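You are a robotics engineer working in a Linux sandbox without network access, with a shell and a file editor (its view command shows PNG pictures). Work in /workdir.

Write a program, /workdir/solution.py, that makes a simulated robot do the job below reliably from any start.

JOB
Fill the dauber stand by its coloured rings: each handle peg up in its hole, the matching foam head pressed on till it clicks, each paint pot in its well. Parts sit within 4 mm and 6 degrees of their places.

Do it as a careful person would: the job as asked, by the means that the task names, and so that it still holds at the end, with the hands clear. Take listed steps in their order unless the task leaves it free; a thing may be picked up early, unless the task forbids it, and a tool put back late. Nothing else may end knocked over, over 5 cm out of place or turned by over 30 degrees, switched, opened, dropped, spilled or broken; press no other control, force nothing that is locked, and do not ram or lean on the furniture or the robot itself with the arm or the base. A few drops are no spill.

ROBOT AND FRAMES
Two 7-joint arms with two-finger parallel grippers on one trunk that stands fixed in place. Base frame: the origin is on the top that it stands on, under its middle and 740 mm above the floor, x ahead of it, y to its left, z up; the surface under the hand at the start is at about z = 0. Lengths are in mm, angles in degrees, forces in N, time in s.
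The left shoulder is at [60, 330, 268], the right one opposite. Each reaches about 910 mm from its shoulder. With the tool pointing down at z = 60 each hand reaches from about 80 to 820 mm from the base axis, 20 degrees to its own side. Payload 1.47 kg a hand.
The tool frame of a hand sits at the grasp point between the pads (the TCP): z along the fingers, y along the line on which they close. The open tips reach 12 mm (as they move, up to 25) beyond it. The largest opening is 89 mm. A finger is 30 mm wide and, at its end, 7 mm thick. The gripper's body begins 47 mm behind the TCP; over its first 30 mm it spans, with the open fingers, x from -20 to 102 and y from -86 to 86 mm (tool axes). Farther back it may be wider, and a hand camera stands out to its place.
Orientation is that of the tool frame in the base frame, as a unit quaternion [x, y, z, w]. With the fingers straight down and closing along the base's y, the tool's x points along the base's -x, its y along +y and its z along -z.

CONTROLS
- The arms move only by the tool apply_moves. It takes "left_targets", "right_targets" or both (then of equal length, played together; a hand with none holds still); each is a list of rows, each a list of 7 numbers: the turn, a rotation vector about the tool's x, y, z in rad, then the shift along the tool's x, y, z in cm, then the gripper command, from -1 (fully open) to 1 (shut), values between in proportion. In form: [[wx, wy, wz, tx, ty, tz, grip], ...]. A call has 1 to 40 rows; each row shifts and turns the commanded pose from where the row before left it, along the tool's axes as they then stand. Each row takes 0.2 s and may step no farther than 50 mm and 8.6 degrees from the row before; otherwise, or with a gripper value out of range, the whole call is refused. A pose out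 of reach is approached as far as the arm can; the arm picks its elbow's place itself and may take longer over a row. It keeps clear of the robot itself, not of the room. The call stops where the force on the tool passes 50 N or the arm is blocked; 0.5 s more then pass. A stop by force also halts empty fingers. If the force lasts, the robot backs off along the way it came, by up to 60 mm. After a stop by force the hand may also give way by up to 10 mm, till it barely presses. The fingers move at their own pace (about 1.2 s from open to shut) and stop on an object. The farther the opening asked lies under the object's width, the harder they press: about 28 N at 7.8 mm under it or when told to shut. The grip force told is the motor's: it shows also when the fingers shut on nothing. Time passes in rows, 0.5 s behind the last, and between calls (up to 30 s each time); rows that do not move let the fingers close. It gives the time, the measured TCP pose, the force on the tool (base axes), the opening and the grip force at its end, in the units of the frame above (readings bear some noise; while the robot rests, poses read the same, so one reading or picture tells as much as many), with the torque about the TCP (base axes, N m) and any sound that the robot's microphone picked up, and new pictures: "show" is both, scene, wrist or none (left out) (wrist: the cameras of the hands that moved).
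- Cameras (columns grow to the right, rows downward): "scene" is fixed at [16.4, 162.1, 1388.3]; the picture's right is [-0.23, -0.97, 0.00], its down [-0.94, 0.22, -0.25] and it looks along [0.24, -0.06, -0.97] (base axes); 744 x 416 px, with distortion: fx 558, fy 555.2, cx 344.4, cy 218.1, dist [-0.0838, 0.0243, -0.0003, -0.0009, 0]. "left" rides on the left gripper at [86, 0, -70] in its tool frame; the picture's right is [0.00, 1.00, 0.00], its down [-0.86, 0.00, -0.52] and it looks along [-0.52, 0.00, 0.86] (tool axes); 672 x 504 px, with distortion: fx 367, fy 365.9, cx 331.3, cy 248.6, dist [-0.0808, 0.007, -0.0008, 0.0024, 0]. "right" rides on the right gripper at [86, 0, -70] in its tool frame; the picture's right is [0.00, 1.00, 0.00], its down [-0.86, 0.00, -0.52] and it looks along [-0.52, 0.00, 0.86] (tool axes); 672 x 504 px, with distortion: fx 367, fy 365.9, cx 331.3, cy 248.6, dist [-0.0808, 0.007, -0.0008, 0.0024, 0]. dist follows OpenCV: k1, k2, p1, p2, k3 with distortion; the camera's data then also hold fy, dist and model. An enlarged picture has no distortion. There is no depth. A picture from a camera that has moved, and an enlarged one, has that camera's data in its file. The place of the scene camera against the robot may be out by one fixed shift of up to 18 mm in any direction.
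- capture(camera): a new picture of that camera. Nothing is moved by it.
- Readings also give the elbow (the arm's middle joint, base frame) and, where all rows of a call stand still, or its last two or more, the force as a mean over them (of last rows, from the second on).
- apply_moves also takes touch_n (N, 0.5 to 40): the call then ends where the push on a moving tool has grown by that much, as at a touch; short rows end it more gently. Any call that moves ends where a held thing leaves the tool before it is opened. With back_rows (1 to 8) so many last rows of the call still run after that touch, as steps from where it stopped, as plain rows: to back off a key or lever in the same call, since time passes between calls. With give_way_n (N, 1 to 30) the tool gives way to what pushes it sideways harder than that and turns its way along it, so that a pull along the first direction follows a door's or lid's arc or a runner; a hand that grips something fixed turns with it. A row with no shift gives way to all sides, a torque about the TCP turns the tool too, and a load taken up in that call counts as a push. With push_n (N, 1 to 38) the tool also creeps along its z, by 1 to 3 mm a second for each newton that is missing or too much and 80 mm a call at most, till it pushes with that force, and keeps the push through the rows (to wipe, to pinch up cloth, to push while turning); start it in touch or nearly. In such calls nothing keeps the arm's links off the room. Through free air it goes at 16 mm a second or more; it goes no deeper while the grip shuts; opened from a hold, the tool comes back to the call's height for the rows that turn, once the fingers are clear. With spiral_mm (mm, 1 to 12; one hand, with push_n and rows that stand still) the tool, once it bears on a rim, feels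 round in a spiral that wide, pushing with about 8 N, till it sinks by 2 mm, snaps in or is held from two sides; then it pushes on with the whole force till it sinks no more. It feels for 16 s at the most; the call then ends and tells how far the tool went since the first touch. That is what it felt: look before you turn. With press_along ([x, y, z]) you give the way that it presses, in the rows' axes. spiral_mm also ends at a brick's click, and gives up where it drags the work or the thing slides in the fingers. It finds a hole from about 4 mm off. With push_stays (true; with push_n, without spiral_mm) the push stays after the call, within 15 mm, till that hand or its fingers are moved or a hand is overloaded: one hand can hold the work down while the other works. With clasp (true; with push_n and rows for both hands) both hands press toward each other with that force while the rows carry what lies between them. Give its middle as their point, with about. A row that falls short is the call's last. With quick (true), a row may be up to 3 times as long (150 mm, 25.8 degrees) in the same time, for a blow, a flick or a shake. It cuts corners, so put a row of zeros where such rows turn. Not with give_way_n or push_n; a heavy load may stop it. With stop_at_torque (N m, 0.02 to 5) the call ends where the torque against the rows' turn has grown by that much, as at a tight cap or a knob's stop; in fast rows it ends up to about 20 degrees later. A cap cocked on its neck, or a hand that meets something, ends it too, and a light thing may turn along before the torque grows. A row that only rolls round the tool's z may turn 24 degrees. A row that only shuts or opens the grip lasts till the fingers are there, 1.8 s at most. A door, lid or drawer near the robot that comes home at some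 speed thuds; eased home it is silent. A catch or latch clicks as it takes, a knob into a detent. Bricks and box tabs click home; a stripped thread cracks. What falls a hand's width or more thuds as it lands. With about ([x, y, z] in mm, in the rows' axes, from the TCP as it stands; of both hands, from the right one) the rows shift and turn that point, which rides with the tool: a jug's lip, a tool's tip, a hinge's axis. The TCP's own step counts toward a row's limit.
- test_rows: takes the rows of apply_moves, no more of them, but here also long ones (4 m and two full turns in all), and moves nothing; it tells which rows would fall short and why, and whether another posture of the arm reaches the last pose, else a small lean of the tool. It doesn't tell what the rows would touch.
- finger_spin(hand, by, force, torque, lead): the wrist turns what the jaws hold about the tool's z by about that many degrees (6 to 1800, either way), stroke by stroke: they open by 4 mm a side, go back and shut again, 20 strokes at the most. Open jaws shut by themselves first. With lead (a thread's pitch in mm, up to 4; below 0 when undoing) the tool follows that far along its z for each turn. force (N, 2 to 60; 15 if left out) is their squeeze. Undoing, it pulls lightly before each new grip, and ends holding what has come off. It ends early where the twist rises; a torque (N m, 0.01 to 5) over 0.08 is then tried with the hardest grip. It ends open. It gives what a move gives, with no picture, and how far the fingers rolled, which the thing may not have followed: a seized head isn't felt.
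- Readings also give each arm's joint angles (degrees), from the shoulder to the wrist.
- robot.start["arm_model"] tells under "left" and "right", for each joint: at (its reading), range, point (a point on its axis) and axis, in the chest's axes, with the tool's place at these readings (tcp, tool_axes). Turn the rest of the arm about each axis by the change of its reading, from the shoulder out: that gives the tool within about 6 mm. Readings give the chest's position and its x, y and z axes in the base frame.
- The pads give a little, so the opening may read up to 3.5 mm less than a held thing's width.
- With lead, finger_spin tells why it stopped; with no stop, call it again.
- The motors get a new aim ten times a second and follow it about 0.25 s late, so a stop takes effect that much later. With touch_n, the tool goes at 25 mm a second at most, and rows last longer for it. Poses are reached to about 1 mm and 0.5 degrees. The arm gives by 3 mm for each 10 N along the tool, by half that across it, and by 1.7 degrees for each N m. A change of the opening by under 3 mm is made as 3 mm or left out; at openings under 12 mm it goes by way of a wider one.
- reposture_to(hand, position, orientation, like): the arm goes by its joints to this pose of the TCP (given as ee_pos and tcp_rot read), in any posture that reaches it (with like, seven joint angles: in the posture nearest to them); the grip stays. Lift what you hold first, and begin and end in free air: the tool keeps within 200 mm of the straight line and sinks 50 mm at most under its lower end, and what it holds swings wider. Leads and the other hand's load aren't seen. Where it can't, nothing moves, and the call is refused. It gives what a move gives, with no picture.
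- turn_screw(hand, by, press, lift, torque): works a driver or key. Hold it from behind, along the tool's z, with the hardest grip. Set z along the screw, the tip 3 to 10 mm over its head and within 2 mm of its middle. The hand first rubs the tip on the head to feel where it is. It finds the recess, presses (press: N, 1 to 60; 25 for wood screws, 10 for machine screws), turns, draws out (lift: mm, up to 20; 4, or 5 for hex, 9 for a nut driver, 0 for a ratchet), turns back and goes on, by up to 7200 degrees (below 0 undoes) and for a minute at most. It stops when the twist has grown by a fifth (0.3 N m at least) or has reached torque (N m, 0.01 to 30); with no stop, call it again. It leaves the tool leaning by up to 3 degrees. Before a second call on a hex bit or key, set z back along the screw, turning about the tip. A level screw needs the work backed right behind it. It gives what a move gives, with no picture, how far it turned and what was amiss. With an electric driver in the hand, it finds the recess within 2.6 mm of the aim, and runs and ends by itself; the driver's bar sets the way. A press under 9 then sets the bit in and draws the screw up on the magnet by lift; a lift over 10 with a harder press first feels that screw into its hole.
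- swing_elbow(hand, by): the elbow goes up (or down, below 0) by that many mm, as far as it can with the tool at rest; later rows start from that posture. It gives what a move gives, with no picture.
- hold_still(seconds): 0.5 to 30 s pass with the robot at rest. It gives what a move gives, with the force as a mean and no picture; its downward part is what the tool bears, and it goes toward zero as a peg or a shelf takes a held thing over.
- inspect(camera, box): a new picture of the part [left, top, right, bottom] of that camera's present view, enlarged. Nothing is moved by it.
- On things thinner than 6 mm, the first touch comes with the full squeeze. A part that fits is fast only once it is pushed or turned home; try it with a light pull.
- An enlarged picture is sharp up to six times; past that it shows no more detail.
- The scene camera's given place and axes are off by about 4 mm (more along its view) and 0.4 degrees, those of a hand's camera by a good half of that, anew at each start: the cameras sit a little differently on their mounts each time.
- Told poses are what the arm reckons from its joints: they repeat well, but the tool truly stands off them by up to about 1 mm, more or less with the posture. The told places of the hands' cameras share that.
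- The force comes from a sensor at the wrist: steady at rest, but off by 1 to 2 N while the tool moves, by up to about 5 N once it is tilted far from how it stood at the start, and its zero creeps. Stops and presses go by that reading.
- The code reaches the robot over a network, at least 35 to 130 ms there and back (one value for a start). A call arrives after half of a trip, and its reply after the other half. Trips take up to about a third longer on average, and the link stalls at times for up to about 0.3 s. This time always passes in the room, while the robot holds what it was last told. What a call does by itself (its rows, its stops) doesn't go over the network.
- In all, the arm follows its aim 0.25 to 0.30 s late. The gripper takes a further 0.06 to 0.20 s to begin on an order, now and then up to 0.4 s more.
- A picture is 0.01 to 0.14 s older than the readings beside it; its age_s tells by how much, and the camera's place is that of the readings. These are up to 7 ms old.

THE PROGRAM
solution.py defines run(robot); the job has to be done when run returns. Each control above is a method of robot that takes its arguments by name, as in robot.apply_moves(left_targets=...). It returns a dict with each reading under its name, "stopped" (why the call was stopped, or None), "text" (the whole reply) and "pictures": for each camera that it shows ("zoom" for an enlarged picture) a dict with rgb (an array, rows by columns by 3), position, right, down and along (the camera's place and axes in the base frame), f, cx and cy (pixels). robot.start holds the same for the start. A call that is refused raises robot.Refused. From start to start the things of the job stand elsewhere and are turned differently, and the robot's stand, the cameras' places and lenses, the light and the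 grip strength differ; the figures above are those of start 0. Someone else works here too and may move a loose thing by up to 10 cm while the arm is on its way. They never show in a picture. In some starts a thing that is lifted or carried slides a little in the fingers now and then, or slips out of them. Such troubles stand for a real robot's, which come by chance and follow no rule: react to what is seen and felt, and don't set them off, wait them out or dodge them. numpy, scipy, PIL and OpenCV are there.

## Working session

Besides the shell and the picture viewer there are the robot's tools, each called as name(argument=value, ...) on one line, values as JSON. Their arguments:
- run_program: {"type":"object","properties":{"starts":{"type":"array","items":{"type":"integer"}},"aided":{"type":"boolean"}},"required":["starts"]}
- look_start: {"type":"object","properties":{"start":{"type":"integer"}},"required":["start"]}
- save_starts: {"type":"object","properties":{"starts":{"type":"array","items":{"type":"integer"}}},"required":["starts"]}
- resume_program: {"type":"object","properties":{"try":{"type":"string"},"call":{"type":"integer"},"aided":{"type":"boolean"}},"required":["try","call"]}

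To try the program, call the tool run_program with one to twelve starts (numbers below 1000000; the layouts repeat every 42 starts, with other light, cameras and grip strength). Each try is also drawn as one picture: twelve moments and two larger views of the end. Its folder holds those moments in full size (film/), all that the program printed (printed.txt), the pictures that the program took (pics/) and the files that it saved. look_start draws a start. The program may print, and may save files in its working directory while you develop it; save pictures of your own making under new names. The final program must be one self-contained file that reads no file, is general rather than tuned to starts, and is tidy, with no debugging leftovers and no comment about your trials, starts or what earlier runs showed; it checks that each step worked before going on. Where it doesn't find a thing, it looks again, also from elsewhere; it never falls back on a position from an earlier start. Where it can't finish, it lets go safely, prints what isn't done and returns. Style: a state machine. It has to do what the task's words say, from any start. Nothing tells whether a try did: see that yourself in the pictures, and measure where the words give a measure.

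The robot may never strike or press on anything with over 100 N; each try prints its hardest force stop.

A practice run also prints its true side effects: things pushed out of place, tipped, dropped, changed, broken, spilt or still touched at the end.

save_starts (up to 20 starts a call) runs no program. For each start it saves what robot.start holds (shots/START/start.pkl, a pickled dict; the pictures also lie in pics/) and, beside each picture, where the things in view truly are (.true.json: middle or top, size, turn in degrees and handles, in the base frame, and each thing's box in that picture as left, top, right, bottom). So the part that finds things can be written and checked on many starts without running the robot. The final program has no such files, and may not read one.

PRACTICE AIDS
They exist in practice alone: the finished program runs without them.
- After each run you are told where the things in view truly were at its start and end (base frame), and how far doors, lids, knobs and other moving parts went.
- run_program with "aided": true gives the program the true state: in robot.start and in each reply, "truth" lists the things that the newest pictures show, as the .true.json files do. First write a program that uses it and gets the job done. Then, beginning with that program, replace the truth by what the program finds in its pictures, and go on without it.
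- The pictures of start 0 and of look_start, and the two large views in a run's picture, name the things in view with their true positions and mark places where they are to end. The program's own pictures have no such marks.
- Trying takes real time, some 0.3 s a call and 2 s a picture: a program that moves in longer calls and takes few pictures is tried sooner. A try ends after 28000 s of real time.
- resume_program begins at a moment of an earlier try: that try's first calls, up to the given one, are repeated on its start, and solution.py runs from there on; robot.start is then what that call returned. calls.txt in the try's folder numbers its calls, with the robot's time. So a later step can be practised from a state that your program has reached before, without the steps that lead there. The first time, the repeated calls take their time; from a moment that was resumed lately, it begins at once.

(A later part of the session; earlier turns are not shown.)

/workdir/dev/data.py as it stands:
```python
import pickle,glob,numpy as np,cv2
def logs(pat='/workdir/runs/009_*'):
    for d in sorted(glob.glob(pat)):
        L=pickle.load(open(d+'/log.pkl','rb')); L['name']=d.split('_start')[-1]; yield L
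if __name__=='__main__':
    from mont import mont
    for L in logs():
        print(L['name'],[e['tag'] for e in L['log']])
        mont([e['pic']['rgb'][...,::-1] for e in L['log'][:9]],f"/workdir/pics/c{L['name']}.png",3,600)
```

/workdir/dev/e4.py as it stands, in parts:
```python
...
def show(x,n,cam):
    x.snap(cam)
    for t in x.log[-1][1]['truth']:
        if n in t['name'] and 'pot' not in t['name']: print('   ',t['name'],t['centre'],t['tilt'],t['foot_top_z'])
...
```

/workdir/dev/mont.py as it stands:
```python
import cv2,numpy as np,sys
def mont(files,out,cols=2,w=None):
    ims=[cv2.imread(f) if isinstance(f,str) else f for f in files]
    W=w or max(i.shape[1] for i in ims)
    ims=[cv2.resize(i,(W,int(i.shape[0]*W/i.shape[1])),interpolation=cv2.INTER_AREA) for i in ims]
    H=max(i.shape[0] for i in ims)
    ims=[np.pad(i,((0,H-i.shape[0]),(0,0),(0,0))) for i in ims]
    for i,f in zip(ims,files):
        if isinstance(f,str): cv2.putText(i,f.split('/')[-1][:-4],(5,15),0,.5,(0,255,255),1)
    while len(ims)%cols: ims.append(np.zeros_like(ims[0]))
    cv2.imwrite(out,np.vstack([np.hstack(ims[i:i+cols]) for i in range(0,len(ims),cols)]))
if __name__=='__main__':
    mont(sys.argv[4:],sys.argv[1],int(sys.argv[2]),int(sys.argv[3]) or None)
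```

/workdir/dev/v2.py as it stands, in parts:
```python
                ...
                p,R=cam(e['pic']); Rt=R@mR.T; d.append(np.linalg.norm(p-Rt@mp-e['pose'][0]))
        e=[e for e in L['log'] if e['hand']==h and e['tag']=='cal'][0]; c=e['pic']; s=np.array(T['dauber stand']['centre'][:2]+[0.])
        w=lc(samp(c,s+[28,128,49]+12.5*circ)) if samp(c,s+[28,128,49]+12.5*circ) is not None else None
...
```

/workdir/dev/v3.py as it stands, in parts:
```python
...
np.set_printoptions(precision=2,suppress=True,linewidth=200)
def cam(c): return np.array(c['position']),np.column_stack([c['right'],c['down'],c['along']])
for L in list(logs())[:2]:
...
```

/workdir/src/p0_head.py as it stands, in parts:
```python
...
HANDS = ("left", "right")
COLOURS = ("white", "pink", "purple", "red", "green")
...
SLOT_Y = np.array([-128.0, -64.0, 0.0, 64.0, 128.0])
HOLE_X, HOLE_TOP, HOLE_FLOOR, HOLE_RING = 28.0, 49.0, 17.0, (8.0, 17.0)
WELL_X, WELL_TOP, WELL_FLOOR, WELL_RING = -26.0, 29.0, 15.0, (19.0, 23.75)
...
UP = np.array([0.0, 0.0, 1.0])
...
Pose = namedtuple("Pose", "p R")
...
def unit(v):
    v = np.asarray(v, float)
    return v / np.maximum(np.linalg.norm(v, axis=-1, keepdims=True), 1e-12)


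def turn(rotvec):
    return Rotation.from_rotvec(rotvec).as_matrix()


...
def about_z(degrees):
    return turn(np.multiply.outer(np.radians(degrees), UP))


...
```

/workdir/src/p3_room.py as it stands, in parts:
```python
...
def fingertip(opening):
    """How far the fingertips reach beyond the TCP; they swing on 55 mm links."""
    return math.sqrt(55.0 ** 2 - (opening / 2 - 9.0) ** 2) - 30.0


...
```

View /workdir/pics/a.png

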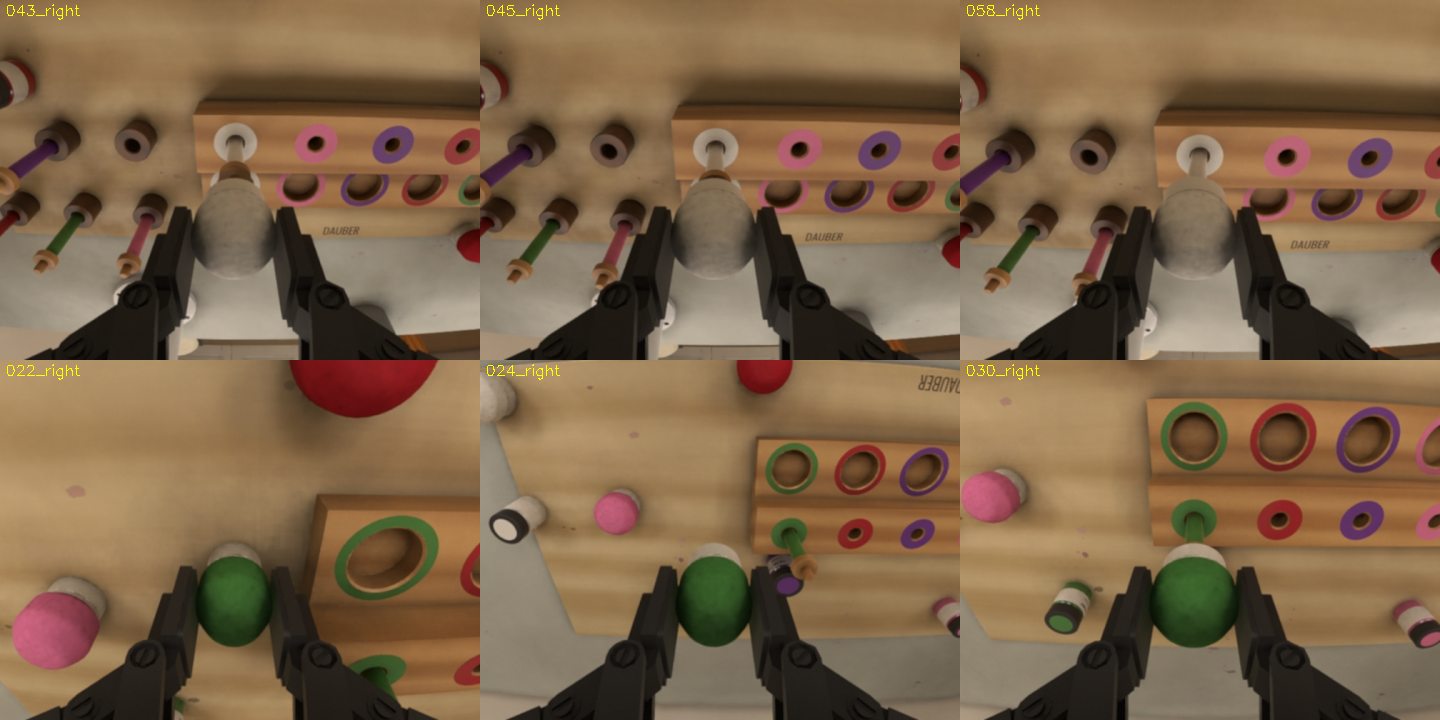

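```bash
cd /workdir && cat > src/p1_sight.py <<'E'

# ---------------------------------------------------------------------------------------- pictures and shapes

MATERIALS = COLOURS + ("black", "wood", "brown", "any")
WHITE, BLACK, WOOD, BROWN, ANY = (MATERIALS.index(name) for name in ("white", "black", "wood", "brown", "any"))
OWN, BACKGROUND = -1, -2            # in a profile: the part's own colour; beside an outline: whatever lies behind

# Profiles from the foot up: (height, radius, material of the band that starts there).
PROFILES = {
    "pot": [(0, 0, OWN), (0.01, 16, OWN), (1, 17, OWN), (12, 17, WHITE), (31, 17, OWN), (33, 16.5, BLACK),
            (45, 16.5, BLACK), (45.01, 11.5, OWN), (45.02, 0, OWN)],
    "head": [(0.02, 0, ANY), (0.01, 4.3, WHITE), (0, 16, WHITE), (12, 16, WHITE), (12.01, 15, OWN), (16, 19.8, OWN),
             (21, 20.5, OWN), (30, 20.5, OWN), (35, 18.5, OWN), (39, 15, OWN), (42, 9, OWN), (42.5, 0, OWN)],
    "handle": [(0, 0, OWN), (0.01, 6, OWN), (79, 6, WOOD), (79.01, 10, WOOD), (86, 10, WOOD), (86.01, 4, WOOD),
               (96, 4, WOOD), (96.01, 0, WOOD)],
}

Edges = namedtuple("Edges", "points across inner outer")    # `across` points from the inner side to the outer
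Outline = namedtuple("Outline", "edges patches materials")  # patches are spots well inside, of these materials


def ramp(x, zero, one):
    return np.clip((x - zero) / (one - zero), 0.0, 1.0)


def circle(count):
    angles = (np.arange(count) + 0.5) * 2 * math.pi / count
    return np.column_stack([np.cos(angles), np.sin(angles), np.zeros(count)])


def select(table, keep):
    return type(table)(*(column[keep] for column in table))


def placed(pose, points):
    return points @ pose.R.T + pose.p


class Solid:
    """A solid of revolution about its z axis, made of conical bands."""
    SPACING = 2.6

    def __init__(self, profile, colour):
        self.heights, self.radii, materials = np.array(profile, float).T
        self.materials = np.append(np.where(materials == OWN, colour, materials)[:-1].astype(int), BACKGROUND)
        self.slopes = np.diff(self.radii) / np.diff(self.heights)
        self.length, self.radius = self.heights.max(), self.radii.max()
        self.middle = self.length / 2 * UP
        rims = [(circle(int(2 * math.pi * r / self.SPACING)), h, r) for h, r in zip(self.heights, self.radii) if r > 1]
        self.rim_points = np.vstack([ring * r + h * UP for ring, h, r in rims])
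        self.rim_tangents = np.vstack([np.cross(UP, ring) for ring, _, _ in rims])
        counts = np.ceil(np.hypot(np.diff(self.heights), np.diff(self.radii)) / self.SPACING).astype(int)
        counts[np.abs(self.slopes) > 20] = 0
        self.side_bands = np.repeat(np.arange(len(counts)), counts)
        self.side_heights = np.concatenate([h + (np.arange(n) + 0.5) / max(n, 1) * rise
                                            for h, rise, n in zip(self.heights, np.diff(self.heights), counts)])

    def radius_at(self, height):
        """The radius that each band's cone has at a height."""
        return self.radii[:-1] + self.slopes * (height - self.heights[:-1])

    def rest_height(self, axis):
        """How high the middle lies above the floor when the solid rests with its axis so."""
        return np.max(self.radii * math.hypot(axis[0], axis[1]) - (self.heights - self.middle[2]) * axis[2])

    def cast(self, eye, targets):
        """The material that the eye sees toward each target, and how far behind the target it lies."""
        rays = unit(targets - eye)
        rho, lift = self.radius_at(eye[2]), rays[:, 2:] * self.slopes
        a = 1.0 - rays[:, 2:] ** 2 - lift ** 2
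        b = rays[:, :2] @ eye[:2, None] - lift * rho
        with np.errstate(invalid="ignore", divide="ignore"):
            root = np.sqrt(b * b - a * (eye[:2] @ eye[:2] - rho ** 2))
            depths = np.stack([(-b - root) / a, (-b + root) / a])
            heights = eye[2] + depths * rays[:, 2:]
            on_band = (heights - self.heights[:-1]) * (heights - self.heights[1:]) <= 0
        depths = np.where(on_band, depths, 1e6).min(axis=0)
        nearest = depths.min(axis=1)
        bands = np.where(nearest < 1e6, depths.argmin(axis=1), -1)
        return self.materials[bands], nearest - np.linalg.norm(targets - eye, axis=1)

    def outline(self, eye, margin):
        """The edges that an eye sees, with the materials that lie a margin to either side of them."""
        bands, heights = self.side_bands, self.side_heights
        cosine = self.radius_at(eye[2])[bands] / max(math.hypot(eye[0], eye[1]), 1e-6)
        bands, heights, cosine = (np.tile(x[np.abs(cosine) < 1], 2) for x in (bands, heights, cosine))
        angles = math.atan2(eye[1], eye[0]) + np.arccos(cosine) * np.repeat([1, -1], len(bands) // 2)
        radial = np.column_stack([np.cos(angles), np.sin(angles), np.zeros(len(angles))])
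        radii = self.radii[bands] + self.slopes[bands] * (heights - self.heights[bands])
        points = np.vstack([self.rim_points, radial * radii[:, None] + heights[:, None] * UP])
        tangents = np.vstack([self.rim_tangents, radial * self.slopes[bands, None] + UP])
        across = unit(np.cross(tangents, points - eye))
        (one, one_depth), (two, two_depth) = (self.cast(eye, points + side * across) for side in (-0.02, 0.02))
        keep = (one != two) & (np.minimum(one_depth, two_depth) > -2.5)
        points, across = points[keep], across[keep] * np.where(one[keep] == BACKGROUND, -1.0, 1.0)[:, None]
        inner, outer = (self.cast(eye, points + side * across)[0] for side in (-margin, margin))
        edges = select(Edges(points, across, inner, outer), (inner != outer) & (inner != BACKGROUND))
        spine = np.outer(np.clip(edges.points[::2, 2], self.radius, self.length - self.radius), UP)
        patches = 0.45 * edges.points[::2] + 0.55 * spine
        materials = self.cast(eye, patches)[0]
        return Outline(edges, patches[materials >= 0], materials[materials >= 0])


class Rings:
    """The coloured rings of the stand, in the stand's frame."""

    def __init__(self, colours, slots=range(5)):
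        pieces = []
        for slot in slots:
            for x, z, (bore, rim) in ((HOLE_X, HOLE_TOP, HOLE_RING), (WELL_X, WELL_TOP, WELL_RING)):
                ring, centre = circle(int(1.6 * rim)), np.array([x, SLOT_Y[slot], z])
                pieces.append((centre + rim * ring, ring, np.full(len(ring), colours[slot]),
                               np.full(len(ring), WOOD), centre + (bore + rim) / 2 * ring))
        *edges, patches = (np.concatenate(column) for column in zip(*pieces))
        self.whole = Outline(Edges(*edges), patches[::3], edges[2][::3])
        self.middle = np.array([0.0, SLOT_Y[list(slots)].mean(), HOLE_TOP])

    def outline(self, eye, margin):
        return self.whole


class Camera:
    """What is known of a hand's camera: where it sits on the tool and how it renders white."""
    TILT = 31.0

    def __init__(self):
        self.told_mount = Pose(np.array([86.0, 0.0, -70.0]), turn([0.0, -math.radians(self.TILT), 0.0]) @ about_z(90.0))
        self.mount = self.told_mount
        self.cast = np.array([0.06, -0.10])


class Picture:
    """A hand camera's picture, with the tool's pose and what each pixel's colour looks like."""
    SIDE = 2.5                      # pixels from an edge at which the colours beside it are read

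    def __init__(self, data, camera, tcp, opening):
        self.camera = camera
        self.tool = Pose(tcp, np.column_stack([data["right"], data["down"], data["along"]]) @ camera.told_mount.R.T)
        self.focal, self.centre = np.array([data["f"], data["fy"]]), np.array([data["cx"], data["cy"]])
        self.distortion = np.array(data["dist"], float)
        self.rgb = cv2.GaussianBlur(data["rgb"].astype(np.float32), (0, 0), 0.7)
        self.size = np.array(self.rgb.shape[1::-1])
        self.free = self.mask_fingers(opening)
        self.classify()

    # -- geometry

    @property
    def pose(self):
        mount = self.camera.mount
        return Pose(placed(self.tool, mount.p), self.tool.R @ mount.R)

    def project(self, points):
        pose = self.pose
        local = (points - pose.p) @ pose.R
        x, y = np.moveaxis(np.clip(local[..., :2] / np.maximum(local[..., 2:], 1.0), -1.6, 1.6), -1, 0)
        k1, k2, p1, p2, _ = self.distortion
        r2 = x * x + y * y
        gain = 1.0 + r2 * (k1 + k2 * r2)
        return np.stack([x * gain + 2 * p1 * x * y + p2 * (r2 + 2 * x * x),
                         y * gain + 2 * p2 * x * y + p1 * (r2 + 2 * y * y)], axis=-1) * self.focal + self.centre

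    def at_height(self, pixels, z):
        """The points at a height that some pixels show."""
        plain = (np.asarray(pixels, float).reshape(-1, 1, 2) - self.centre) / self.focal
        plain = cv2.undistortPoints(plain, np.eye(3), self.distortion)[:, 0]
        pose = self.pose
        rays = np.column_stack([plain, np.ones(len(plain))]) @ pose.R.T
        return pose.p + rays * ((z - pose.p[2]) / np.minimum(rays[:, 2], -0.05))[:, None]

    def mm_per_pixel(self, point):
        return np.linalg.norm(point - self.pose.p) / self.focal[0]

    def mask_fingers(self, opening):
        free = np.full(self.rgb.shape[:2], 255, np.uint8)
        tip, half = fingertip(opening), opening / 2
        for side in (-1, 1):
            for sections in (((1, -0.5, 8), (-13, -0.5, 12), (-39, -0.5, 17)),
                             ((-26, 5, 16), (-36, 3, 27), (-50, 3, 34), (-62, 12, 60))):
                corners = np.array([(x, side * (half + y), tip + z) for z, *ys in sections for y in ys for x in (-16, 16)])
                hull = cv2.convexHull(self.project(placed(self.tool, corners)).astype(np.int32))
                cv2.fillConvexPoly(free, hull, 0)
        return cv2.erode(free, np.ones((9, 9), np.uint8), borderValue=0) > 0

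    def lookup(self, table, pixels, *more):
        columns, rows = np.moveaxis(np.clip(np.rint(pixels), 0, self.size - 1).astype(int), -1, 0)
        return table[(rows, columns, *more)]

    # -- colour

    def classify(self):
        logs = np.log(self.rgb + 4.0)
        self.chroma = logs[..., ::2] - logs[..., 1:2] - self.camera.cast.astype(np.float32)
        light = logs.mean(axis=2)
        self.light = light = light - np.percentile(light[self.free], 65)
        depth = np.linalg.norm(self.chroma, axis=2)
        hue = np.degrees(np.arctan2(self.chroma[..., 1], self.chroma[..., 0]))

        def hues(low, high, soft):
            return ramp(hue, low - soft, low + soft) * ramp(hue, high + soft, high - soft)

        vivid = ramp(depth, 0.2, 0.35)
        self.likeness = np.stack([
            ramp(depth, 0.3, 0.14) * ramp(light, -1.2, -0.7),
            vivid * hues(17, 43, 3),
            vivid * hues(45, 100, 3),
            ramp(depth, 0.45, 0.65) * hues(-12, 18, 3),
            vivid * hues(-170, -104, 6),
            ramp(depth, 0.45, 0.3) * ramp(light, -0.35, -0.6),
            ramp(depth, 0.1, 0.2) * hues(-90, -25, 8),
            ramp(depth, 0.08, 0.18) * hues(-70, 0, 8) * ramp(light, -0.1, -0.35),
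            np.ones_like(light)], axis=2).astype(np.float32)

    def colours_at(self, pixels):
        flat = pixels.reshape(len(pixels), -1, 2).astype(np.float32)
        return cv2.remap(self.rgb, flat, None, cv2.INTER_LINEAR,
                         borderMode=cv2.BORDER_REPLICATE).reshape(*pixels.shape[:-1], 3)

    def side_agreement(self, pixels, normals, inner, outer):
        """How well the colours on both sides of some edge pixels suit the materials expected there."""
        inside, outside = pixels - self.SIDE * normals, pixels + self.SIDE * normals
        stands_out = np.where((inner > WHITE) & (inner < BLACK), 1.0, 0.0)
        beyond = np.where(outer == BACKGROUND, 1.0 - stands_out * self.lookup(self.likeness, outside, inner),
                          self.lookup(self.likeness, outside, outer))
        return (0.1 + 0.9 * self.lookup(self.likeness, inside, inner)) * (0.2 + 0.8 * beyond)


def contrast(one, two):
    """From 0 for two like colours to 1 for a plain edge."""
    step = np.linalg.norm(one - two, axis=-1) / (np.linalg.norm(one + two, axis=-1) / 2 + 30.0)
    return step ** 2 / (step ** 2 + 0.05 ** 2)


class Sighting:
    """A shape at a pose, as one picture would show it; `hidden` tells which points other things cover."""

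    def __init__(self, picture, shape, pose, hidden=None):
        self.picture, self.pose = picture, pose
        scale = picture.mm_per_pixel(placed(pose, shape.middle))
        edges, patches, materials = shape.outline(np.linalg.solve(pose.R, picture.pose.p - pose.p), Picture.SIDE * scale)
        points = placed(pose, np.vstack([edges.points, patches]))
        pixels = picture.project(points)
        seen = picture.lookup(picture.free, pixels)
        if hidden is not None:
            seen[seen] = ~hidden(points[seen], picture)
        on_edges, on_patches = seen[:len(edges.points)], seen[len(edges.points):]
        self.share = on_edges.mean() if len(on_edges) else 0.0
        self.edges, self.pixels = select(edges, on_edges), pixels[:len(on_edges)][on_edges]
        self.patches, self.materials = pixels[len(on_edges):][on_patches], materials[on_patches]
        sight = unit(points[:len(on_edges)][on_edges] - picture.pose.p)
        along = np.cross(self.edges.across, np.linalg.solve(pose.R, sight.T).T if shape.__class__ is Solid else UP)
        ahead = picture.project(placed(pose, self.edges.points + 0.1 * along)) - self.pixels
        aside = picture.project(placed(pose, self.edges.points + 0.1 * self.edges.across)) - self.pixels
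        self.normals = unit(ahead[:, ::-1] * [1.0, -1.0])
        self.normals *= np.sign((self.normals * aside).sum(axis=1))[:, None]
        self.found = self.quality = None

    def is_usable(self):
        return len(self.pixels) >= 12 and len(self.patches) >= 3

    def patch_agreement(self, shifts):
        return self.picture.lookup(self.picture.likeness, self.patches + shifts[:, None], self.materials).mean(axis=1)

    def slide(self, reach, step):
        """The shift within some pixels at which the outline suits the picture best, and its score there."""
        line = np.arange(-(reach // step), reach // step + 1) * step
        shifts = np.stack(np.meshgrid(line, line), axis=-1).reshape(-1, 2)
        every = slice(None, None, max(1, len(self.pixels) // 50))
        edges, normals, pixels = select(self.edges, every), self.normals[every], self.pixels[every] + shifts[:, None]
        sides = (self.picture.lookup(self.picture.rgb, pixels + side * normals) for side in (-0.8 * step, 0.8 * step))
        fitting = contrast(*sides) * self.picture.side_agreement(pixels, normals, edges.inner, edges.outer)
        scores = fitting.mean(axis=1) * np.sqrt(self.patch_agreement(shifts))
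        return shifts[scores.argmax()], scores.max()

    def match(self, reach):
        """Find each edge in the picture, within some pixels across it."""
        offsets = np.arange(-reach - 1.5, reach + 1.6, 0.5)
        pixels = self.pixels[:, None] + offsets[:, None] * self.normals[:, None]
        along = self.normals[:, None, ::-1] * [1.0, -1.0]
        colours = sum(self.picture.colours_at(pixels + side * along) for side in (-1.2, 0.0, 1.2)) / 3
        slope = np.linalg.norm(colours[:, 4:] - colours[:, :-4], axis=2)
        before, here, after = slope[:, :-2], slope[:, 1:-1], slope[:, 2:]
        quality = contrast(colours[:, 5:-1], colours[:, 1:-5]) * (here >= before) * (here > after)
        quality *= self.picture.side_agreement(pixels[:, 3:-3], self.normals[:, None],
                                               self.edges.inner[:, None], self.edges.outer[:, None])
        rank = quality * np.sqrt(np.sqrt(here)) / (1.0 + (offsets[3:-3] / reach) ** 2)
        best = np.arange(len(rank)), rank.argmax(axis=1)
        bend = np.minimum(before[best] + after[best] - 2 * here[best], -1e-6)
        offset = offsets[3:-3][best[1]] + np.clip(0.25 * (before[best] - after[best]) / bend, -0.25, 0.25)
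        self.found, self.quality = self.pixels + offset[:, None] * self.normals, quality[best]
        return self

    def misses(self, pose):
        """Pixels by which the edges of the shape at a pose miss those found."""
        return ((self.picture.project(placed(pose, self.edges.points)) - self.found) * self.normals).sum(axis=1)

    def score(self):
        """From 0 to 1: how much of the outline the picture bears out."""
        if not self.is_usable():
            return 0.0
        closeness = np.exp(-0.5 * (self.match(2.5).misses(self.pose) / 1.3) ** 2)
        return float((self.quality * closeness).mean() * np.sqrt(self.patch_agreement(np.zeros((1, 2)))[0]))


def fit(shape, pictures, pose_of, start, prior, reaches, hidden=None):
    """The parameters at which a shape's edges lie best on those in the pictures.

    pose_of maps parameters to a pose; prior maps them to misses in units of their spread.
    """
    x = np.array(start, float)
    for reach in reaches:
        pose = pose_of(x)
        sightings = [Sighting(picture, shape, pose, hidden) for picture in pictures]
        sightings = [sighting.match(reach) for sighting in sightings if sighting.is_usable()]
        if not sightings:
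            break
        weights = np.sqrt(np.concatenate([sighting.quality for sighting in sightings]))
        tolerance = max(0.6, reach / 4)

        def residuals(x):
            pose = pose_of(x)
            misses = np.concatenate([sighting.misses(pose) for sighting in sightings])
            softened = np.sign(misses) * tolerance * np.sqrt(np.log1p((misses / tolerance) ** 2))
            return np.concatenate([weights * softened, prior(x)])

        x = least_squares(residuals, x, method="lm", diff_step=None, xtol=1e-3, ftol=1e-3, max_nfev=12 * (len(x) + 1)).x
    return x
E
cat > dev/vis.py <<'E'
"""dev helpers: load solution pieces, make Pictures from logs, overlays"""
import numpy as np,cv2,pickle,glob,sys,time
from mont import mont
from data import logs
np.set_printoptions(precision=2,suppress=True,linewidth=220)
src=''.join(open(f).read() for f in sorted(glob.glob('/workdir/src/p*.py')))
open('/tmp/all_src.py','w').write(src)
exec(compile(src,'/tmp/all_src.py','exec'),globals())
def pictures(L,cams=None):
    cams=cams or {h:Camera() for h in HANDS}; out=[]
    for h in HANDS:
        es=[e for e in L['log'] if e['hand']==h]; m=cams[h].told_mount
        def tcp(e):
            c=e['pic']; return c['position']-np.column_stack([c['right'],c['down'],c['along']])@m.R.T@m.p
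        for e in es:
            P=Picture(e['pic'],cams[h],tcp(e),e['width']); P.tag=e['tag']; P.hand=h; P.raw=e['pic']['rgb']; out.append(P)
    return out,cams
def overlay(P,sights,zoom=3,box=None):
    if box is None:
        px=np.vstack([s.pixels for s in sights]); c=(px.min(0)+px.max(0))/2; r=(px.max(0)-px.min(0)).max()/2+10; box=(*(c-r),*(c+r)); zoom=300/(2*r)
    x0,y0,x1,y1=box; M=np.array([[zoom,0,-zoom*x0],[0,zoom,-zoom*y0]])
    im=cv2.warpAffine(np.ascontiguousarray(P.raw[...,::-1]),M,(int(round((x1-x0)*zoom)),int(round((y1-y0)*zoom))),flags=cv2.INTER_CUBIC)
    for s in sights:
        for i,p in enumerate(s.pixels):
            q=1 if s.quality is None else s.quality[i]
            cv2.circle(im,tuple(np.rint((p-[x0,y0])*zoom*16).astype(int)),16,(0,int(255*q),int(255*(1-q))),-1,cv2.LINE_AA,4)
    return im
def label(im,t): cv2.putText(im,t,(3,14),0,.45,(0,255,255),1); return im
def calib(L,Ps,h,extra=False):
    cam=[P for P in Ps if P.hand==h][0].camera; pics=[P for P in Ps if P.hand==h and P.tag=='cal']; c=np.array(L['truth']['dauber stand']['centre'][:2])
    rings=Rings(range(5)); m=cam.told_mount
    def pose_of(x):
        cam.mount=Pose(m.p+x[4:7],m.R@turn(np.radians(x[7:10]))); return Pose(np.array([c[0]+x[0],c[1]+x[1],x[2]]),about_z(x[3]))
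    x=fit(rings,pics,pose_of,np.zeros(10),lambda x:np.r_[x[2]/1.5,x[4:7]/3,x[7:]/.4],(8,4,2,2))
    pose=pose_of(x); S=[Sighting(P,rings,pose) for P in pics]; sc=[s.score() for s in S]
    return x,pose,S,sc
E
cat > dev/v4.py <<'E'
from vis import *
for L in logs():
    t=time.time(); Ps,cams=pictures(L); t1=time.time()
    for h in HANDS:
        x,pose,S,sc=calib(L,Ps,h)
        r=np.concatenate([s.misses(pose)[s.quality>.5] for s in S])
        print(L['name'],h,x,np.array(sc),'miss %.2f %.2f'%(np.median(r),1.48*np.median(abs(r-np.median(r)))))
print(t1-t,time.time()-t1)
ims=[overlay(s.picture,[s],1,(0,0,672,504)) for s in S[:2]]
for P in [P for P in Ps if 'handle' in P.tag or 'head' in P.tag][:2]:
    ims.append(overlay(P,[],1,(0,0,672,504))); ims[-1][~P.free]+=np.uint8(60)
ims[0][~S[0].picture.free]+=np.uint8(60)
mont(ims,'/workdir/pics/a.png',2)
E
python3 dev/v4.py
```

```text
1 left [ 2.59  0.24  0.17 -0.04  1.59 -0.26  2.22 -0.2  -0.09 -0.01] [0.09 0.11 0.11] miss 0.13 0.31
1 right [ 0.35 -0.04 -0.33 -0.05  0.84 -0.07 -1.07  0.04  0.19  0.04] [0.11 0.11 0.11] miss 0.03 0.35
10 left [-0.97 -0.64  0.03  0.13 -0.6  -0.94  0.23  0.02 -0.07  0.  ] [0.11 0.11 0.11] miss 0.10 0.38
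10 right [ 0.67  0.37 -0.91  0.15  3.3  -0.05 -2.84 -0.12  0.17  0.04] [0.11 0.11 0.11] miss 0.03 0.31
19 left [ 0.87 -1.2  -0.32  0.06  0.46 -0.4  -1.17 -0.06 -0.09 -0.  ] [0.11 0.1  0.11] miss 0.14 0.50
19 right [ 1.78 -0.1  -0.52 -0.    2.22 -1.69 -1.88 -0.2   0.07  0.06] [0.11 0.11 0.11] miss 0.10 0.45
22 left [ 1.29 -1.45 -0.27 -0.05 -0.01 -0.64 -1.19 -0.13 -0.29 -0.08] [0.11 0.11 0.11] miss 0.07 0.29
22 right [ 0.27  0.08 -0.89 -0.08  0.09  0.27 -3.96 -0.2   0.12  0.03] [0.11 0.11 0.11] miss 0.12 0.39
34 left [-0.01 -1.14  0.16  0.31 -0.72 -0.71  0.44 -0.21 -0.3  -0.07] [0.1  0.11 0.11] miss 0.14 0.38
34 right [ 0.34  0.08 -0.21  0.11  0.96  1.01 -0.59 -0.01  0.09  0.  ] [0.11 0.11 0.11] miss 0.04 0.34
6 left [ 1.16  1.83  0.02 -0.05  1.05 -0.08  0.34  0.01 -0.14 -0.05] [0.11 0.11 0.11] miss 0.04 0.33
6 right [-0.19  0.61 -0.84 -0.16  3.61 -1.07 -2.58 -0.16  0.12  0.06] [0.11 0.11 0.11] miss 0.10 0.35
7 left [-1.49  1.15  0.01  0.14 -1.35  0.54 -0.32 -0.11 -0.05 -0.02] [0.11 0.11 0.11] miss 0.12 0.36
7 right [ 0.61 -0.35 -0.47 -0.24  1.95 -0.66 -1.33 -0.05  0.22  0.07] [0.11 0.11 0.11] miss 0.08 0.36
8 left [ 1.77 -1.16  0.16  0.19 -1.32  0.67  0.41 -0.22 -0.08 -0.05] [0.11 0.11 0.11] miss 0.12 0.38
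8 right [ 0.51  0.35  0.21  0.06 -0.49  0.24  0.82 -0.18  0.09  0.02] [0.11 0.11 0.11] miss 0.09 0.33
0.6541812419891357 0.21884751319885254Traceback (most recent call last):
  File "/workdir/dev/v4.py", line 9, in <module>
    ims=[overlay(s.picture,[s],1,(0,0,672,504)) for s in S[:2]]
         ~~~~~~~^^^^^^^^^^^^^^^^^^^^^^^^^^^^^^^
  File "/workdir/dev/vis.py", line 22, in overlay
    im=cv2.warpAffine(np.ascontiguousarray(P.raw[...,::-1]),M,(int(round((x1-x0)*zoom)),int(round((y1-y0)*zoom))),flags=cv2.INTER_CUBIC)
cv2.error: OpenCV(4.12.0) /io/opencv/modules/imgproc/src/imgwarp.cpp:2729: error: (-215:Assertion failed) (M0.type() == CV_32F || M0.type() == CV_64F) && M0.rows == 2 && M0.cols == 3 in function 'warpAffine'
```

View /workdir/pics/a.png

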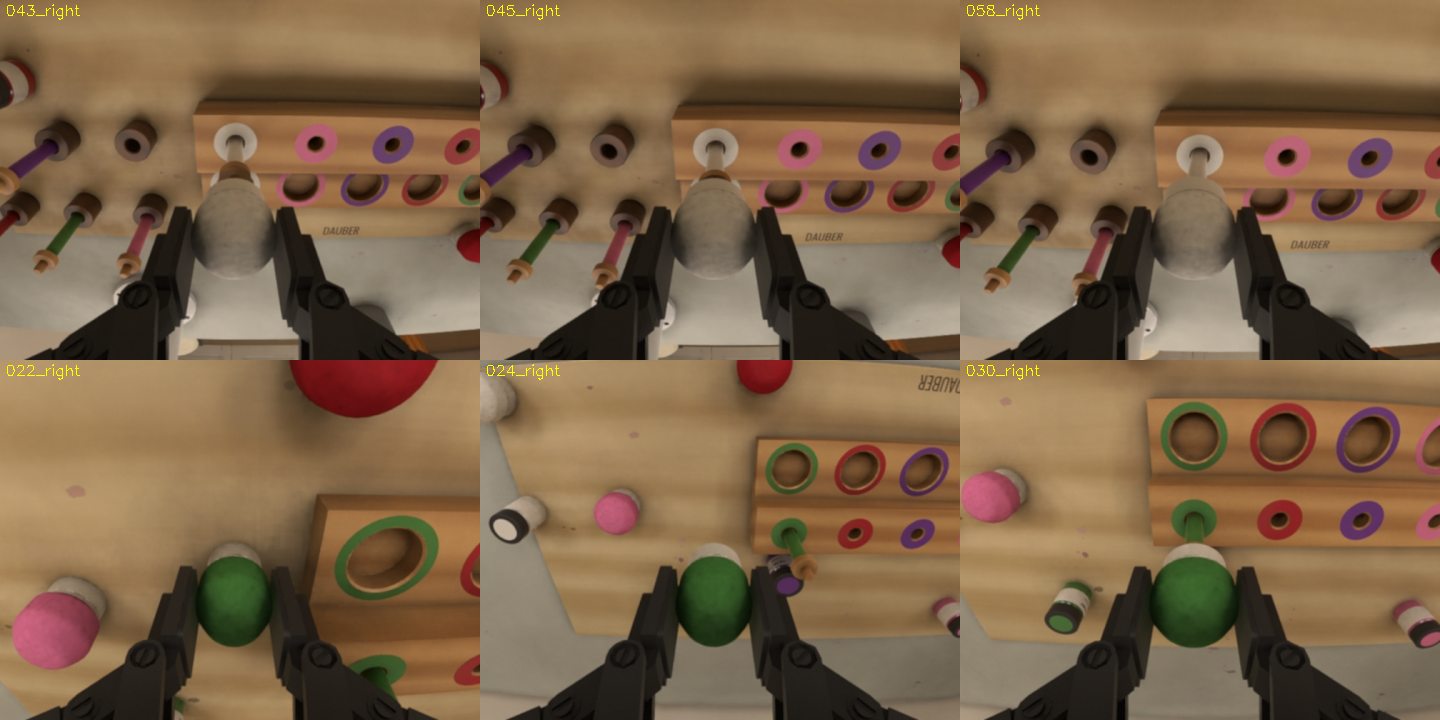

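```bash
cd /workdir && python3 - <<'E'
s=open('dev/vis.py').read()
s=s.replace("[0,zoom,-zoom*y0]])","[0,zoom,-zoom*y0]],float)").replace("Rings(range(5))","Rings([4,3,2,1,0])")
s=s.replace("        for e in es:\n            P=Picture(e['pic'],cams[h],tcp(e),","        off=np.mean([tcp(e)-e['pose'][0] for e in es],0)\n        for e in es:\n            P=Picture(e['pic'],cams[h],tcp(e)-off,")
open('dev/vis.py','w').write(s)
E
python3 dev/v4.py
```

```text
1 left [ 0.98 -0.46 -0.65 -0.1   1.75 -0.41  1.7  -0.19 -0.07  0.  ] [0.71 0.85 0.81] miss 0.04 0.58
1 right [ 0.91  0.23 -0.48  0.02  0.85 -0.14 -1.59  0.11  0.2   0.03] [0.84 0.88 0.83] miss -0.03 0.55
10 left [ 0.53 -0.31 -0.35  0.06 -0.68 -1.36 -0.92  0.13  0.    0.04] [0.8  0.86 0.81] miss 0.02 0.59
10 right [ 0.59  0.49 -0.96  0.21  4.15 -0.16 -2.89 -0.22  0.19  0.05] [0.83 0.88 0.83] miss -0.04 0.58
19 left [ 1.42 -0.37 -0.59  0.01  0.54  0.04 -2.16  0.   -0.18 -0.01] [0.82 0.82 0.8 ] miss -0.01 0.60
19 right [ 1.66 -0.02 -0.5   0.06  2.57 -1.97 -2.29 -0.21  0.12  0.08] [0.84 0.86 0.82] miss 0.01 0.62
22 left [ 0.33 -0.73 -0.53 -0.07  0.18 -0.45 -2.31 -0.07 -0.33 -0.12] [0.85 0.87 0.82] miss 0.00 0.59
22 right [ 0.61  0.   -0.89 -0.06  0.03  0.   -4.47 -0.14  0.17  0.06] [0.83 0.86 0.82] miss -0.00 0.58
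34 left [ 0.68 -0.16 -0.04  0.28 -0.32 -0.56 -0.32 -0.22 -0.33 -0.1 ] [0.8  0.84 0.79] miss 0.05 0.58
34 right [ 0.38 -0.11 -0.35  0.17  1.23  1.41 -1.04  0.    0.02 -0.03] [0.83 0.88 0.83] miss -0.03 0.60
6 left [ 0.72  0.27 -0.3  -0.08  1.41 -0.17 -0.94  0.05 -0.12 -0.06] [0.85 0.88 0.83] miss -0.02 0.59
6 right [ 0.49  0.89 -0.84 -0.16  4.59 -1.7  -2.41 -0.31  0.23  0.11] [0.8  0.88 0.83] miss -0.02 0.56
7 left [-0.48 -0.15 -0.26  0.06 -1.37  0.04 -1.38 -0.03  0.05  0.02] [0.81 0.85 0.8 ] miss 0.03 0.56
7 right [ 0.7  -0.05 -0.56 -0.19  2.38 -0.97 -1.46 -0.09  0.27  0.09] [0.84 0.87 0.82] miss -0.01 0.58
8 left [ 0.88 -0.13 -0.11  0.17 -1.25  0.71 -0.46 -0.16 -0.09 -0.07] [0.82 0.85 0.79] miss 0.05 0.60
8 right [ 0.81  0.18  0.16  0.11 -0.18  0.33  0.81 -0.2   0.07  0.02] [0.83 0.87 0.82] miss -0.00 0.61
0.6321995258331299 0.22881102561950684
```

View /workdir/pics/a.png

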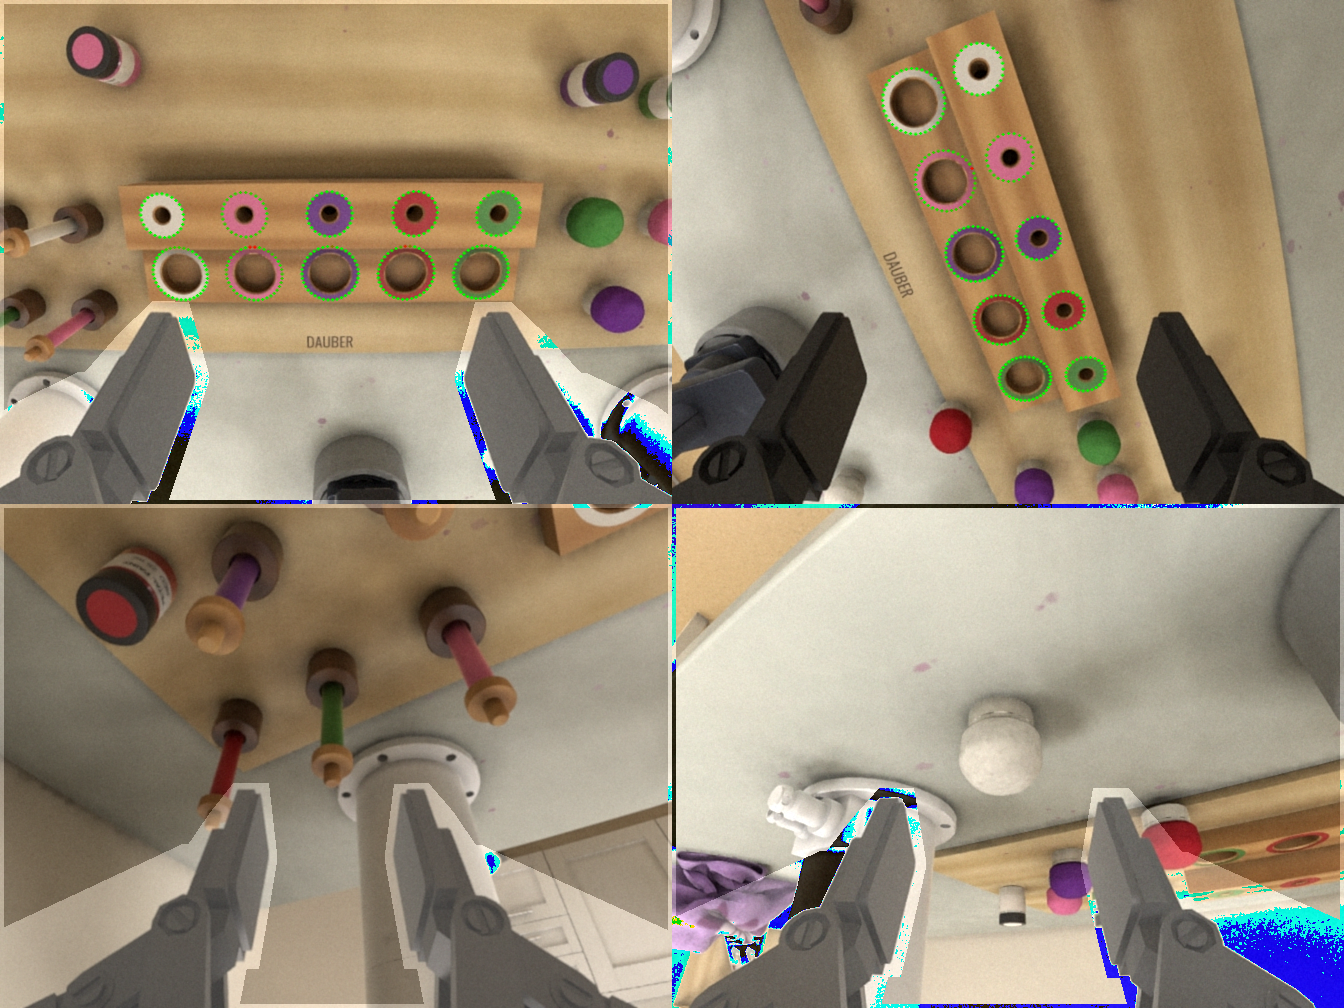

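```bash
cd /workdir && cat > dev/v5.py <<'E'
from vis import *
R=[]
for L in logs():
    Ps,cams=pictures(L)
    for h in HANDS:
        x,pose,S,sc=calib(L,Ps,h); cam=cams[h]; m=cam.told_mount; c=np.array(L['truth']['dauber stand']['centre'][:2]); f0=S[0].picture.focal.copy()
        def res(y):
            cam.mount=Pose(m.p+y[4:7],m.R@turn(np.radians(y[7:10]))); pose=Pose(np.array([c[0]+y[0],c[1]+y[1],y[2]]),about_z(y[3])); out=[]
            for s in S:
                s.picture.focal=f0*(1+y[15]/100)
                p=s.edges.points.copy(); well=p[:,2]<40
                p+=np.where(well[:,None],np.array([y[10],0,y[11]])+y[12]*s.edges.across,y[13]*s.edges.across); p[:,1]*=1+y[14]/100
                r=((s.picture.project(placed(pose,p))-s.found)*s.normals).sum(1); out.append(r[s.quality>.5])
            return np.r_[np.concatenate(out),y[2]/1.5,y[4:7]/3,y[7:10]/.4,y[15]/.01]
        o=least_squares(res,np.r_[x,np.zeros(6)],loss='cauchy',f_scale=.5); R.append(o.x)
        print(L['name'],h,o.x,'%.2f'%(1.48*np.median(abs(o.fun))))
print(np.mean(R,0));print(np.std(R,0))
E
python3 dev/v5.py
```

```text
1 left [ 1.38 -0.54  0.28  0.17  1.05 -1.14  0.58  0.05  0.08 -0.24 -1.05 -2.29  0.13 -0.11  0.12  0.  ] 0.22
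1 right [ 1.26  0.26 -0.39  0.13  0.23  0.33 -1.92  0.28  0.1  -0.07 -1.03 -2.08  0.19 -0.03  0.08  0.  ] 0.16
10 left [ 1.05 -0.41 -1.6   0.1  -1.62 -1.74  0.19  0.31  0.08 -0.   -1.04 -2.19  0.12 -0.11  0.13  0.  ] 0.21
10 right [ 1.12  0.55 -0.22  0.24  4.91  0.7  -3.39 -0.28  0.02 -0.01 -1.11 -1.92  0.2  -0.03  0.13 -0.  ] 0.13
19 left [ 1.75 -0.37 -0.19 -0.01  0.2  -0.03 -3.52  0.21 -0.17  0.02 -1.1  -2.31  0.16 -0.07  0.4  -0.  ] 0.37
19 right [ 2.21  0.1   0.17  0.14  3.   -1.09 -3.73 -0.1  -0.06 -0.01 -1.23 -2.15  0.2  -0.03  0.46  0.  ] 0.25
22 left [ 0.79 -0.8  -0.02 -0.06 -0.11 -0.88 -3.26  0.09 -0.24 -0.12 -1.11 -2.18  0.16 -0.07  0.23  0.  ] 0.18
22 right [ 1.13  0.    0.35  0.    0.19  0.62 -6.53  0.02  0.04  0.02 -1.24 -2.06  0.18 -0.05  0.38 -0.  ] 0.26
34 left [ 1.25 -0.25 -0.    0.28 -0.47 -0.7  -0.52 -0.11 -0.3  -0.09 -1.1  -2.16  0.12 -0.12  0.24  0.  ] 0.28
34 right [ 0.85 -0.08 -0.27  0.18  1.08  2.22 -1.23  0.1  -0.14 -0.01 -1.11 -1.99  0.19 -0.04  0.12 -0.  ] 0.14
6 left [ 1.14  0.2  -0.19 -0.11  0.9  -0.71 -1.1   0.2  -0.01 -0.04 -1.04 -2.04  0.17 -0.06  0.07  0.  ] 0.15
6 right [ 0.9   0.9  -0.04 -0.09  4.57 -0.99 -3.36 -0.21  0.09  0.06 -1.06 -2.    0.17 -0.05  0.13 -0.  ] 0.22
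7 left [ 0.17 -0.3  -0.22  0.01 -1.48 -0.38 -1.64  0.09  0.13  0.07 -1.18 -2.06  0.11 -0.13  0.25  0.  ] 0.25
7 right [ 1.29  0.03 -0.38 -0.07  2.85 -0.19 -1.54 -0.1   0.12 -0.01 -1.15 -1.99  0.18 -0.05  0.21 -0.  ] 0.17
8 left [ 1.29 -0.16 -0.3   0.23 -2.17  0.57 -0.5   0.05 -0.05 -0.16 -1.05 -2.32  0.13 -0.1   0.15  0.  ] 0.26
8 right [ 1.29  0.2   0.03  0.17 -0.28  1.1   0.54 -0.1  -0.08 -0.02 -1.15 -2.1   0.18 -0.04  0.27  0.  ] 0.19
[ 1.18 -0.04 -0.19  0.08  0.8  -0.14 -1.93  0.03 -0.02 -0.04 -1.11 -2.12  0.16 -0.07  0.21  0.  ]
[0.42 0.41 0.42 0.12 2.01 0.99 1.86 0.16 0.13 0.08 0.06 0.12 0.03 0.03 0.11 0.  ]
```

```bash
cd /workdir && sed -i 's/^HOLE_X, HOLE_TOP, HOLE_FLOOR, HOLE_RING = .*/HOLE_X, HOLE_TOP, HOLE_FLOOR, HOLE_RING = 29.0, 49.0, 17.0, (8.0, 17.0)/; s/^WELL_X, WELL_TOP, WELL_FLOOR, WELL_RING = .*/WELL_X, WELL_TOP, WELL_FLOOR, WELL_RING = -26.0, 27.0, 15.0, (19.0, 24.0)/' src/p0_head.py && cat > dev/v5.py <<'E'
from vis import *
R=[]
for L in logs():
    Ps,cams=pictures(L)
    for h in HANDS:
        x,pose,S,sc=calib(L,Ps,h); cam=cams[h]; m=cam.told_mount; c=np.array(L['truth']['dauber stand']['centre'][:2]); P0=S[0].picture; f0=P0.focal.copy(); c0=P0.centre.copy(); d0=P0.distortion.copy()
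        def res(y):
            cam.mount=Pose(m.p+y[4:7],m.R@turn(np.radians(y[7:10]))); pose=Pose(np.array([c[0]+y[0],c[1]+y[1],y[2]]),about_z(y[3])); out=[]
            for s in S:
                s.picture.focal=f0*(1+y[10]/100); s.picture.centre=c0+y[11:13]; s.picture.distortion=d0+[y[13]/100,0,0,0,0]
                out.append(s.misses(pose)[s.quality>.5])
            return np.r_[np.concatenate(out),y[2]/1.5,y[4:7]/5,y[7:10]/1,y[10]/3,y[11:13]/5,y[13]/3]
        o=least_squares(res,np.r_[x,np.zeros(4)],loss='cauchy',f_scale=.5); R.append(o.x)
        print(L['name'],h,o.x,'%.2f'%(1.48*np.median(abs(o.fun))),f0,c0,d0[0])
print(np.mean(R,0));print(np.std(R,0))
E
python3 dev/v5.py
```

```text
1 left [ 0.39 -0.53  0.47  0.59  1.59 -2.32  1.47  0.32  0.23 -0.62 -0.19 -0.52 -3.1   0.24] 0.27 [367.  365.9] [331.3 248.6] -0.0808
1 right [ 0.27  0.19 -0.18  4.48 -0.24 -5.05 -0.78  0.43  1.28 -4.27 -0.42  0.77 -1.38  0.19] 0.13 [367.  365.9] [331.3 248.6] -0.0808
10 left [ 0.02 -0.41 -0.39  0.31 -1.32 -2.21  0.09  0.45  0.1  -0.2  -0.26 -0.47 -1.58  0.12] 0.29 [367.  365.9] [331.3 248.6] -0.0808
10 right [ 0.06  0.55 -0.19  0.26  4.31  0.42 -2.58 -0.19  0.03 -0.01 -0.25 -0.29 -0.44  0.21] 0.13 [367.  365.9] [331.3 248.6] -0.0808
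19 left [ 0.7  -0.34  0.02 -0.38 -2.11 -1.64  0.06  0.4  -0.68  0.44 -1.22 -5.37 -1.15  0.31] 0.42 [367.  365.9] [331.3 248.6] -0.0808
19 right [ 1.09  0.1   0.19  0.14  2.24 -1.53 -1.56  0.07 -0.14  0.01 -0.43 -1.07 -1.71  0.46] 0.27 [367.  365.9] [331.3 248.6] -0.0808
22 left [-0.24 -0.8   0.01  5.88 -0.5  -8.93 -1.77  0.27  1.27 -5.85 -0.28 -0.57 -2.4   0.19] 0.21 [367.  365.9] [331.3 248.6] -0.0808
22 right [  0.18  -0.2   89.14   0.16  23.27   0.82 -90.98  -0.11   0.04  -0.13  -0.17  -0.13   1.21   0.2 ] 0.25 [367.  365.9] [331.3 248.6] -0.0808
34 left [  0.43   0.01  -0.04  20.46  -5.24 -27.12  -1.19   0.04   5.04 -19.56  -0.06   0.04  -1.94   0.34] 0.31 [367.  365.9] [331.3 248.6] -0.0808
34 right [-0.21 -0.08 -0.1   0.11  0.68  2.28 -0.97  0.12 -0.14  0.06 -0.13  0.09  0.06  0.18] 0.13 [367.  365.9] [331.3 248.6] -0.0808
6 left [ 0.12  0.19 -0.05  0.09  1.14 -1.05 -0.76  0.33  0.03 -0.24 -0.05 -0.19 -1.35 -0.01] 0.17 [367.  365.9] [331.3 248.6] -0.0808
6 right [-0.15  0.9  -0.02 -0.22  3.53 -0.64 -1.54 -0.05  0.17  0.18 -0.66  0.94 -1.07  0.41] 0.23 [367.  365.9] [331.3 248.6] -0.0808
7 left [-0.93 -0.28 -0.12 -0.09 -1.29  0.13 -1.37  0.17  0.09  0.15  0.11  0.39 -0.97  0.08] 0.33 [367.  365.9] [331.3 248.6] -0.0808
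7 right [ 0.22  0.04 -0.19  0.14  2.24 -0.9  -0.96 -0.07  0.11 -0.2  -0.2  -0.96  0.03  0.22] 0.19 [367.  365.9] [331.3 248.6] -0.0808
8 left [  0.28  -0.11  -0.01  14.6   -3.91 -18.09  -0.06   0.34   3.76 -14.02  -0.26   0.17  -3.26   0.28] 0.29 [367.  365.9] [331.3 248.6] -0.0808
8 right [ 0.21  0.2   0.04  0.12 -0.88  1.09  1.89  0.02 -0.08  0.03 -0.34  0.03 -1.04  0.37] 0.21 [367.  365.9] [331.3 248.6] -0.0808
[ 0.15 -0.04  5.54  2.92  1.47 -4.05 -6.31  0.16  0.69 -2.77 -0.3  -0.45 -1.26  0.24]
[ 0.43  0.4  21.59  5.87  6.14  7.63 21.89  0.2   1.49  5.65  0.29  1.38  1.11  0.12]
```

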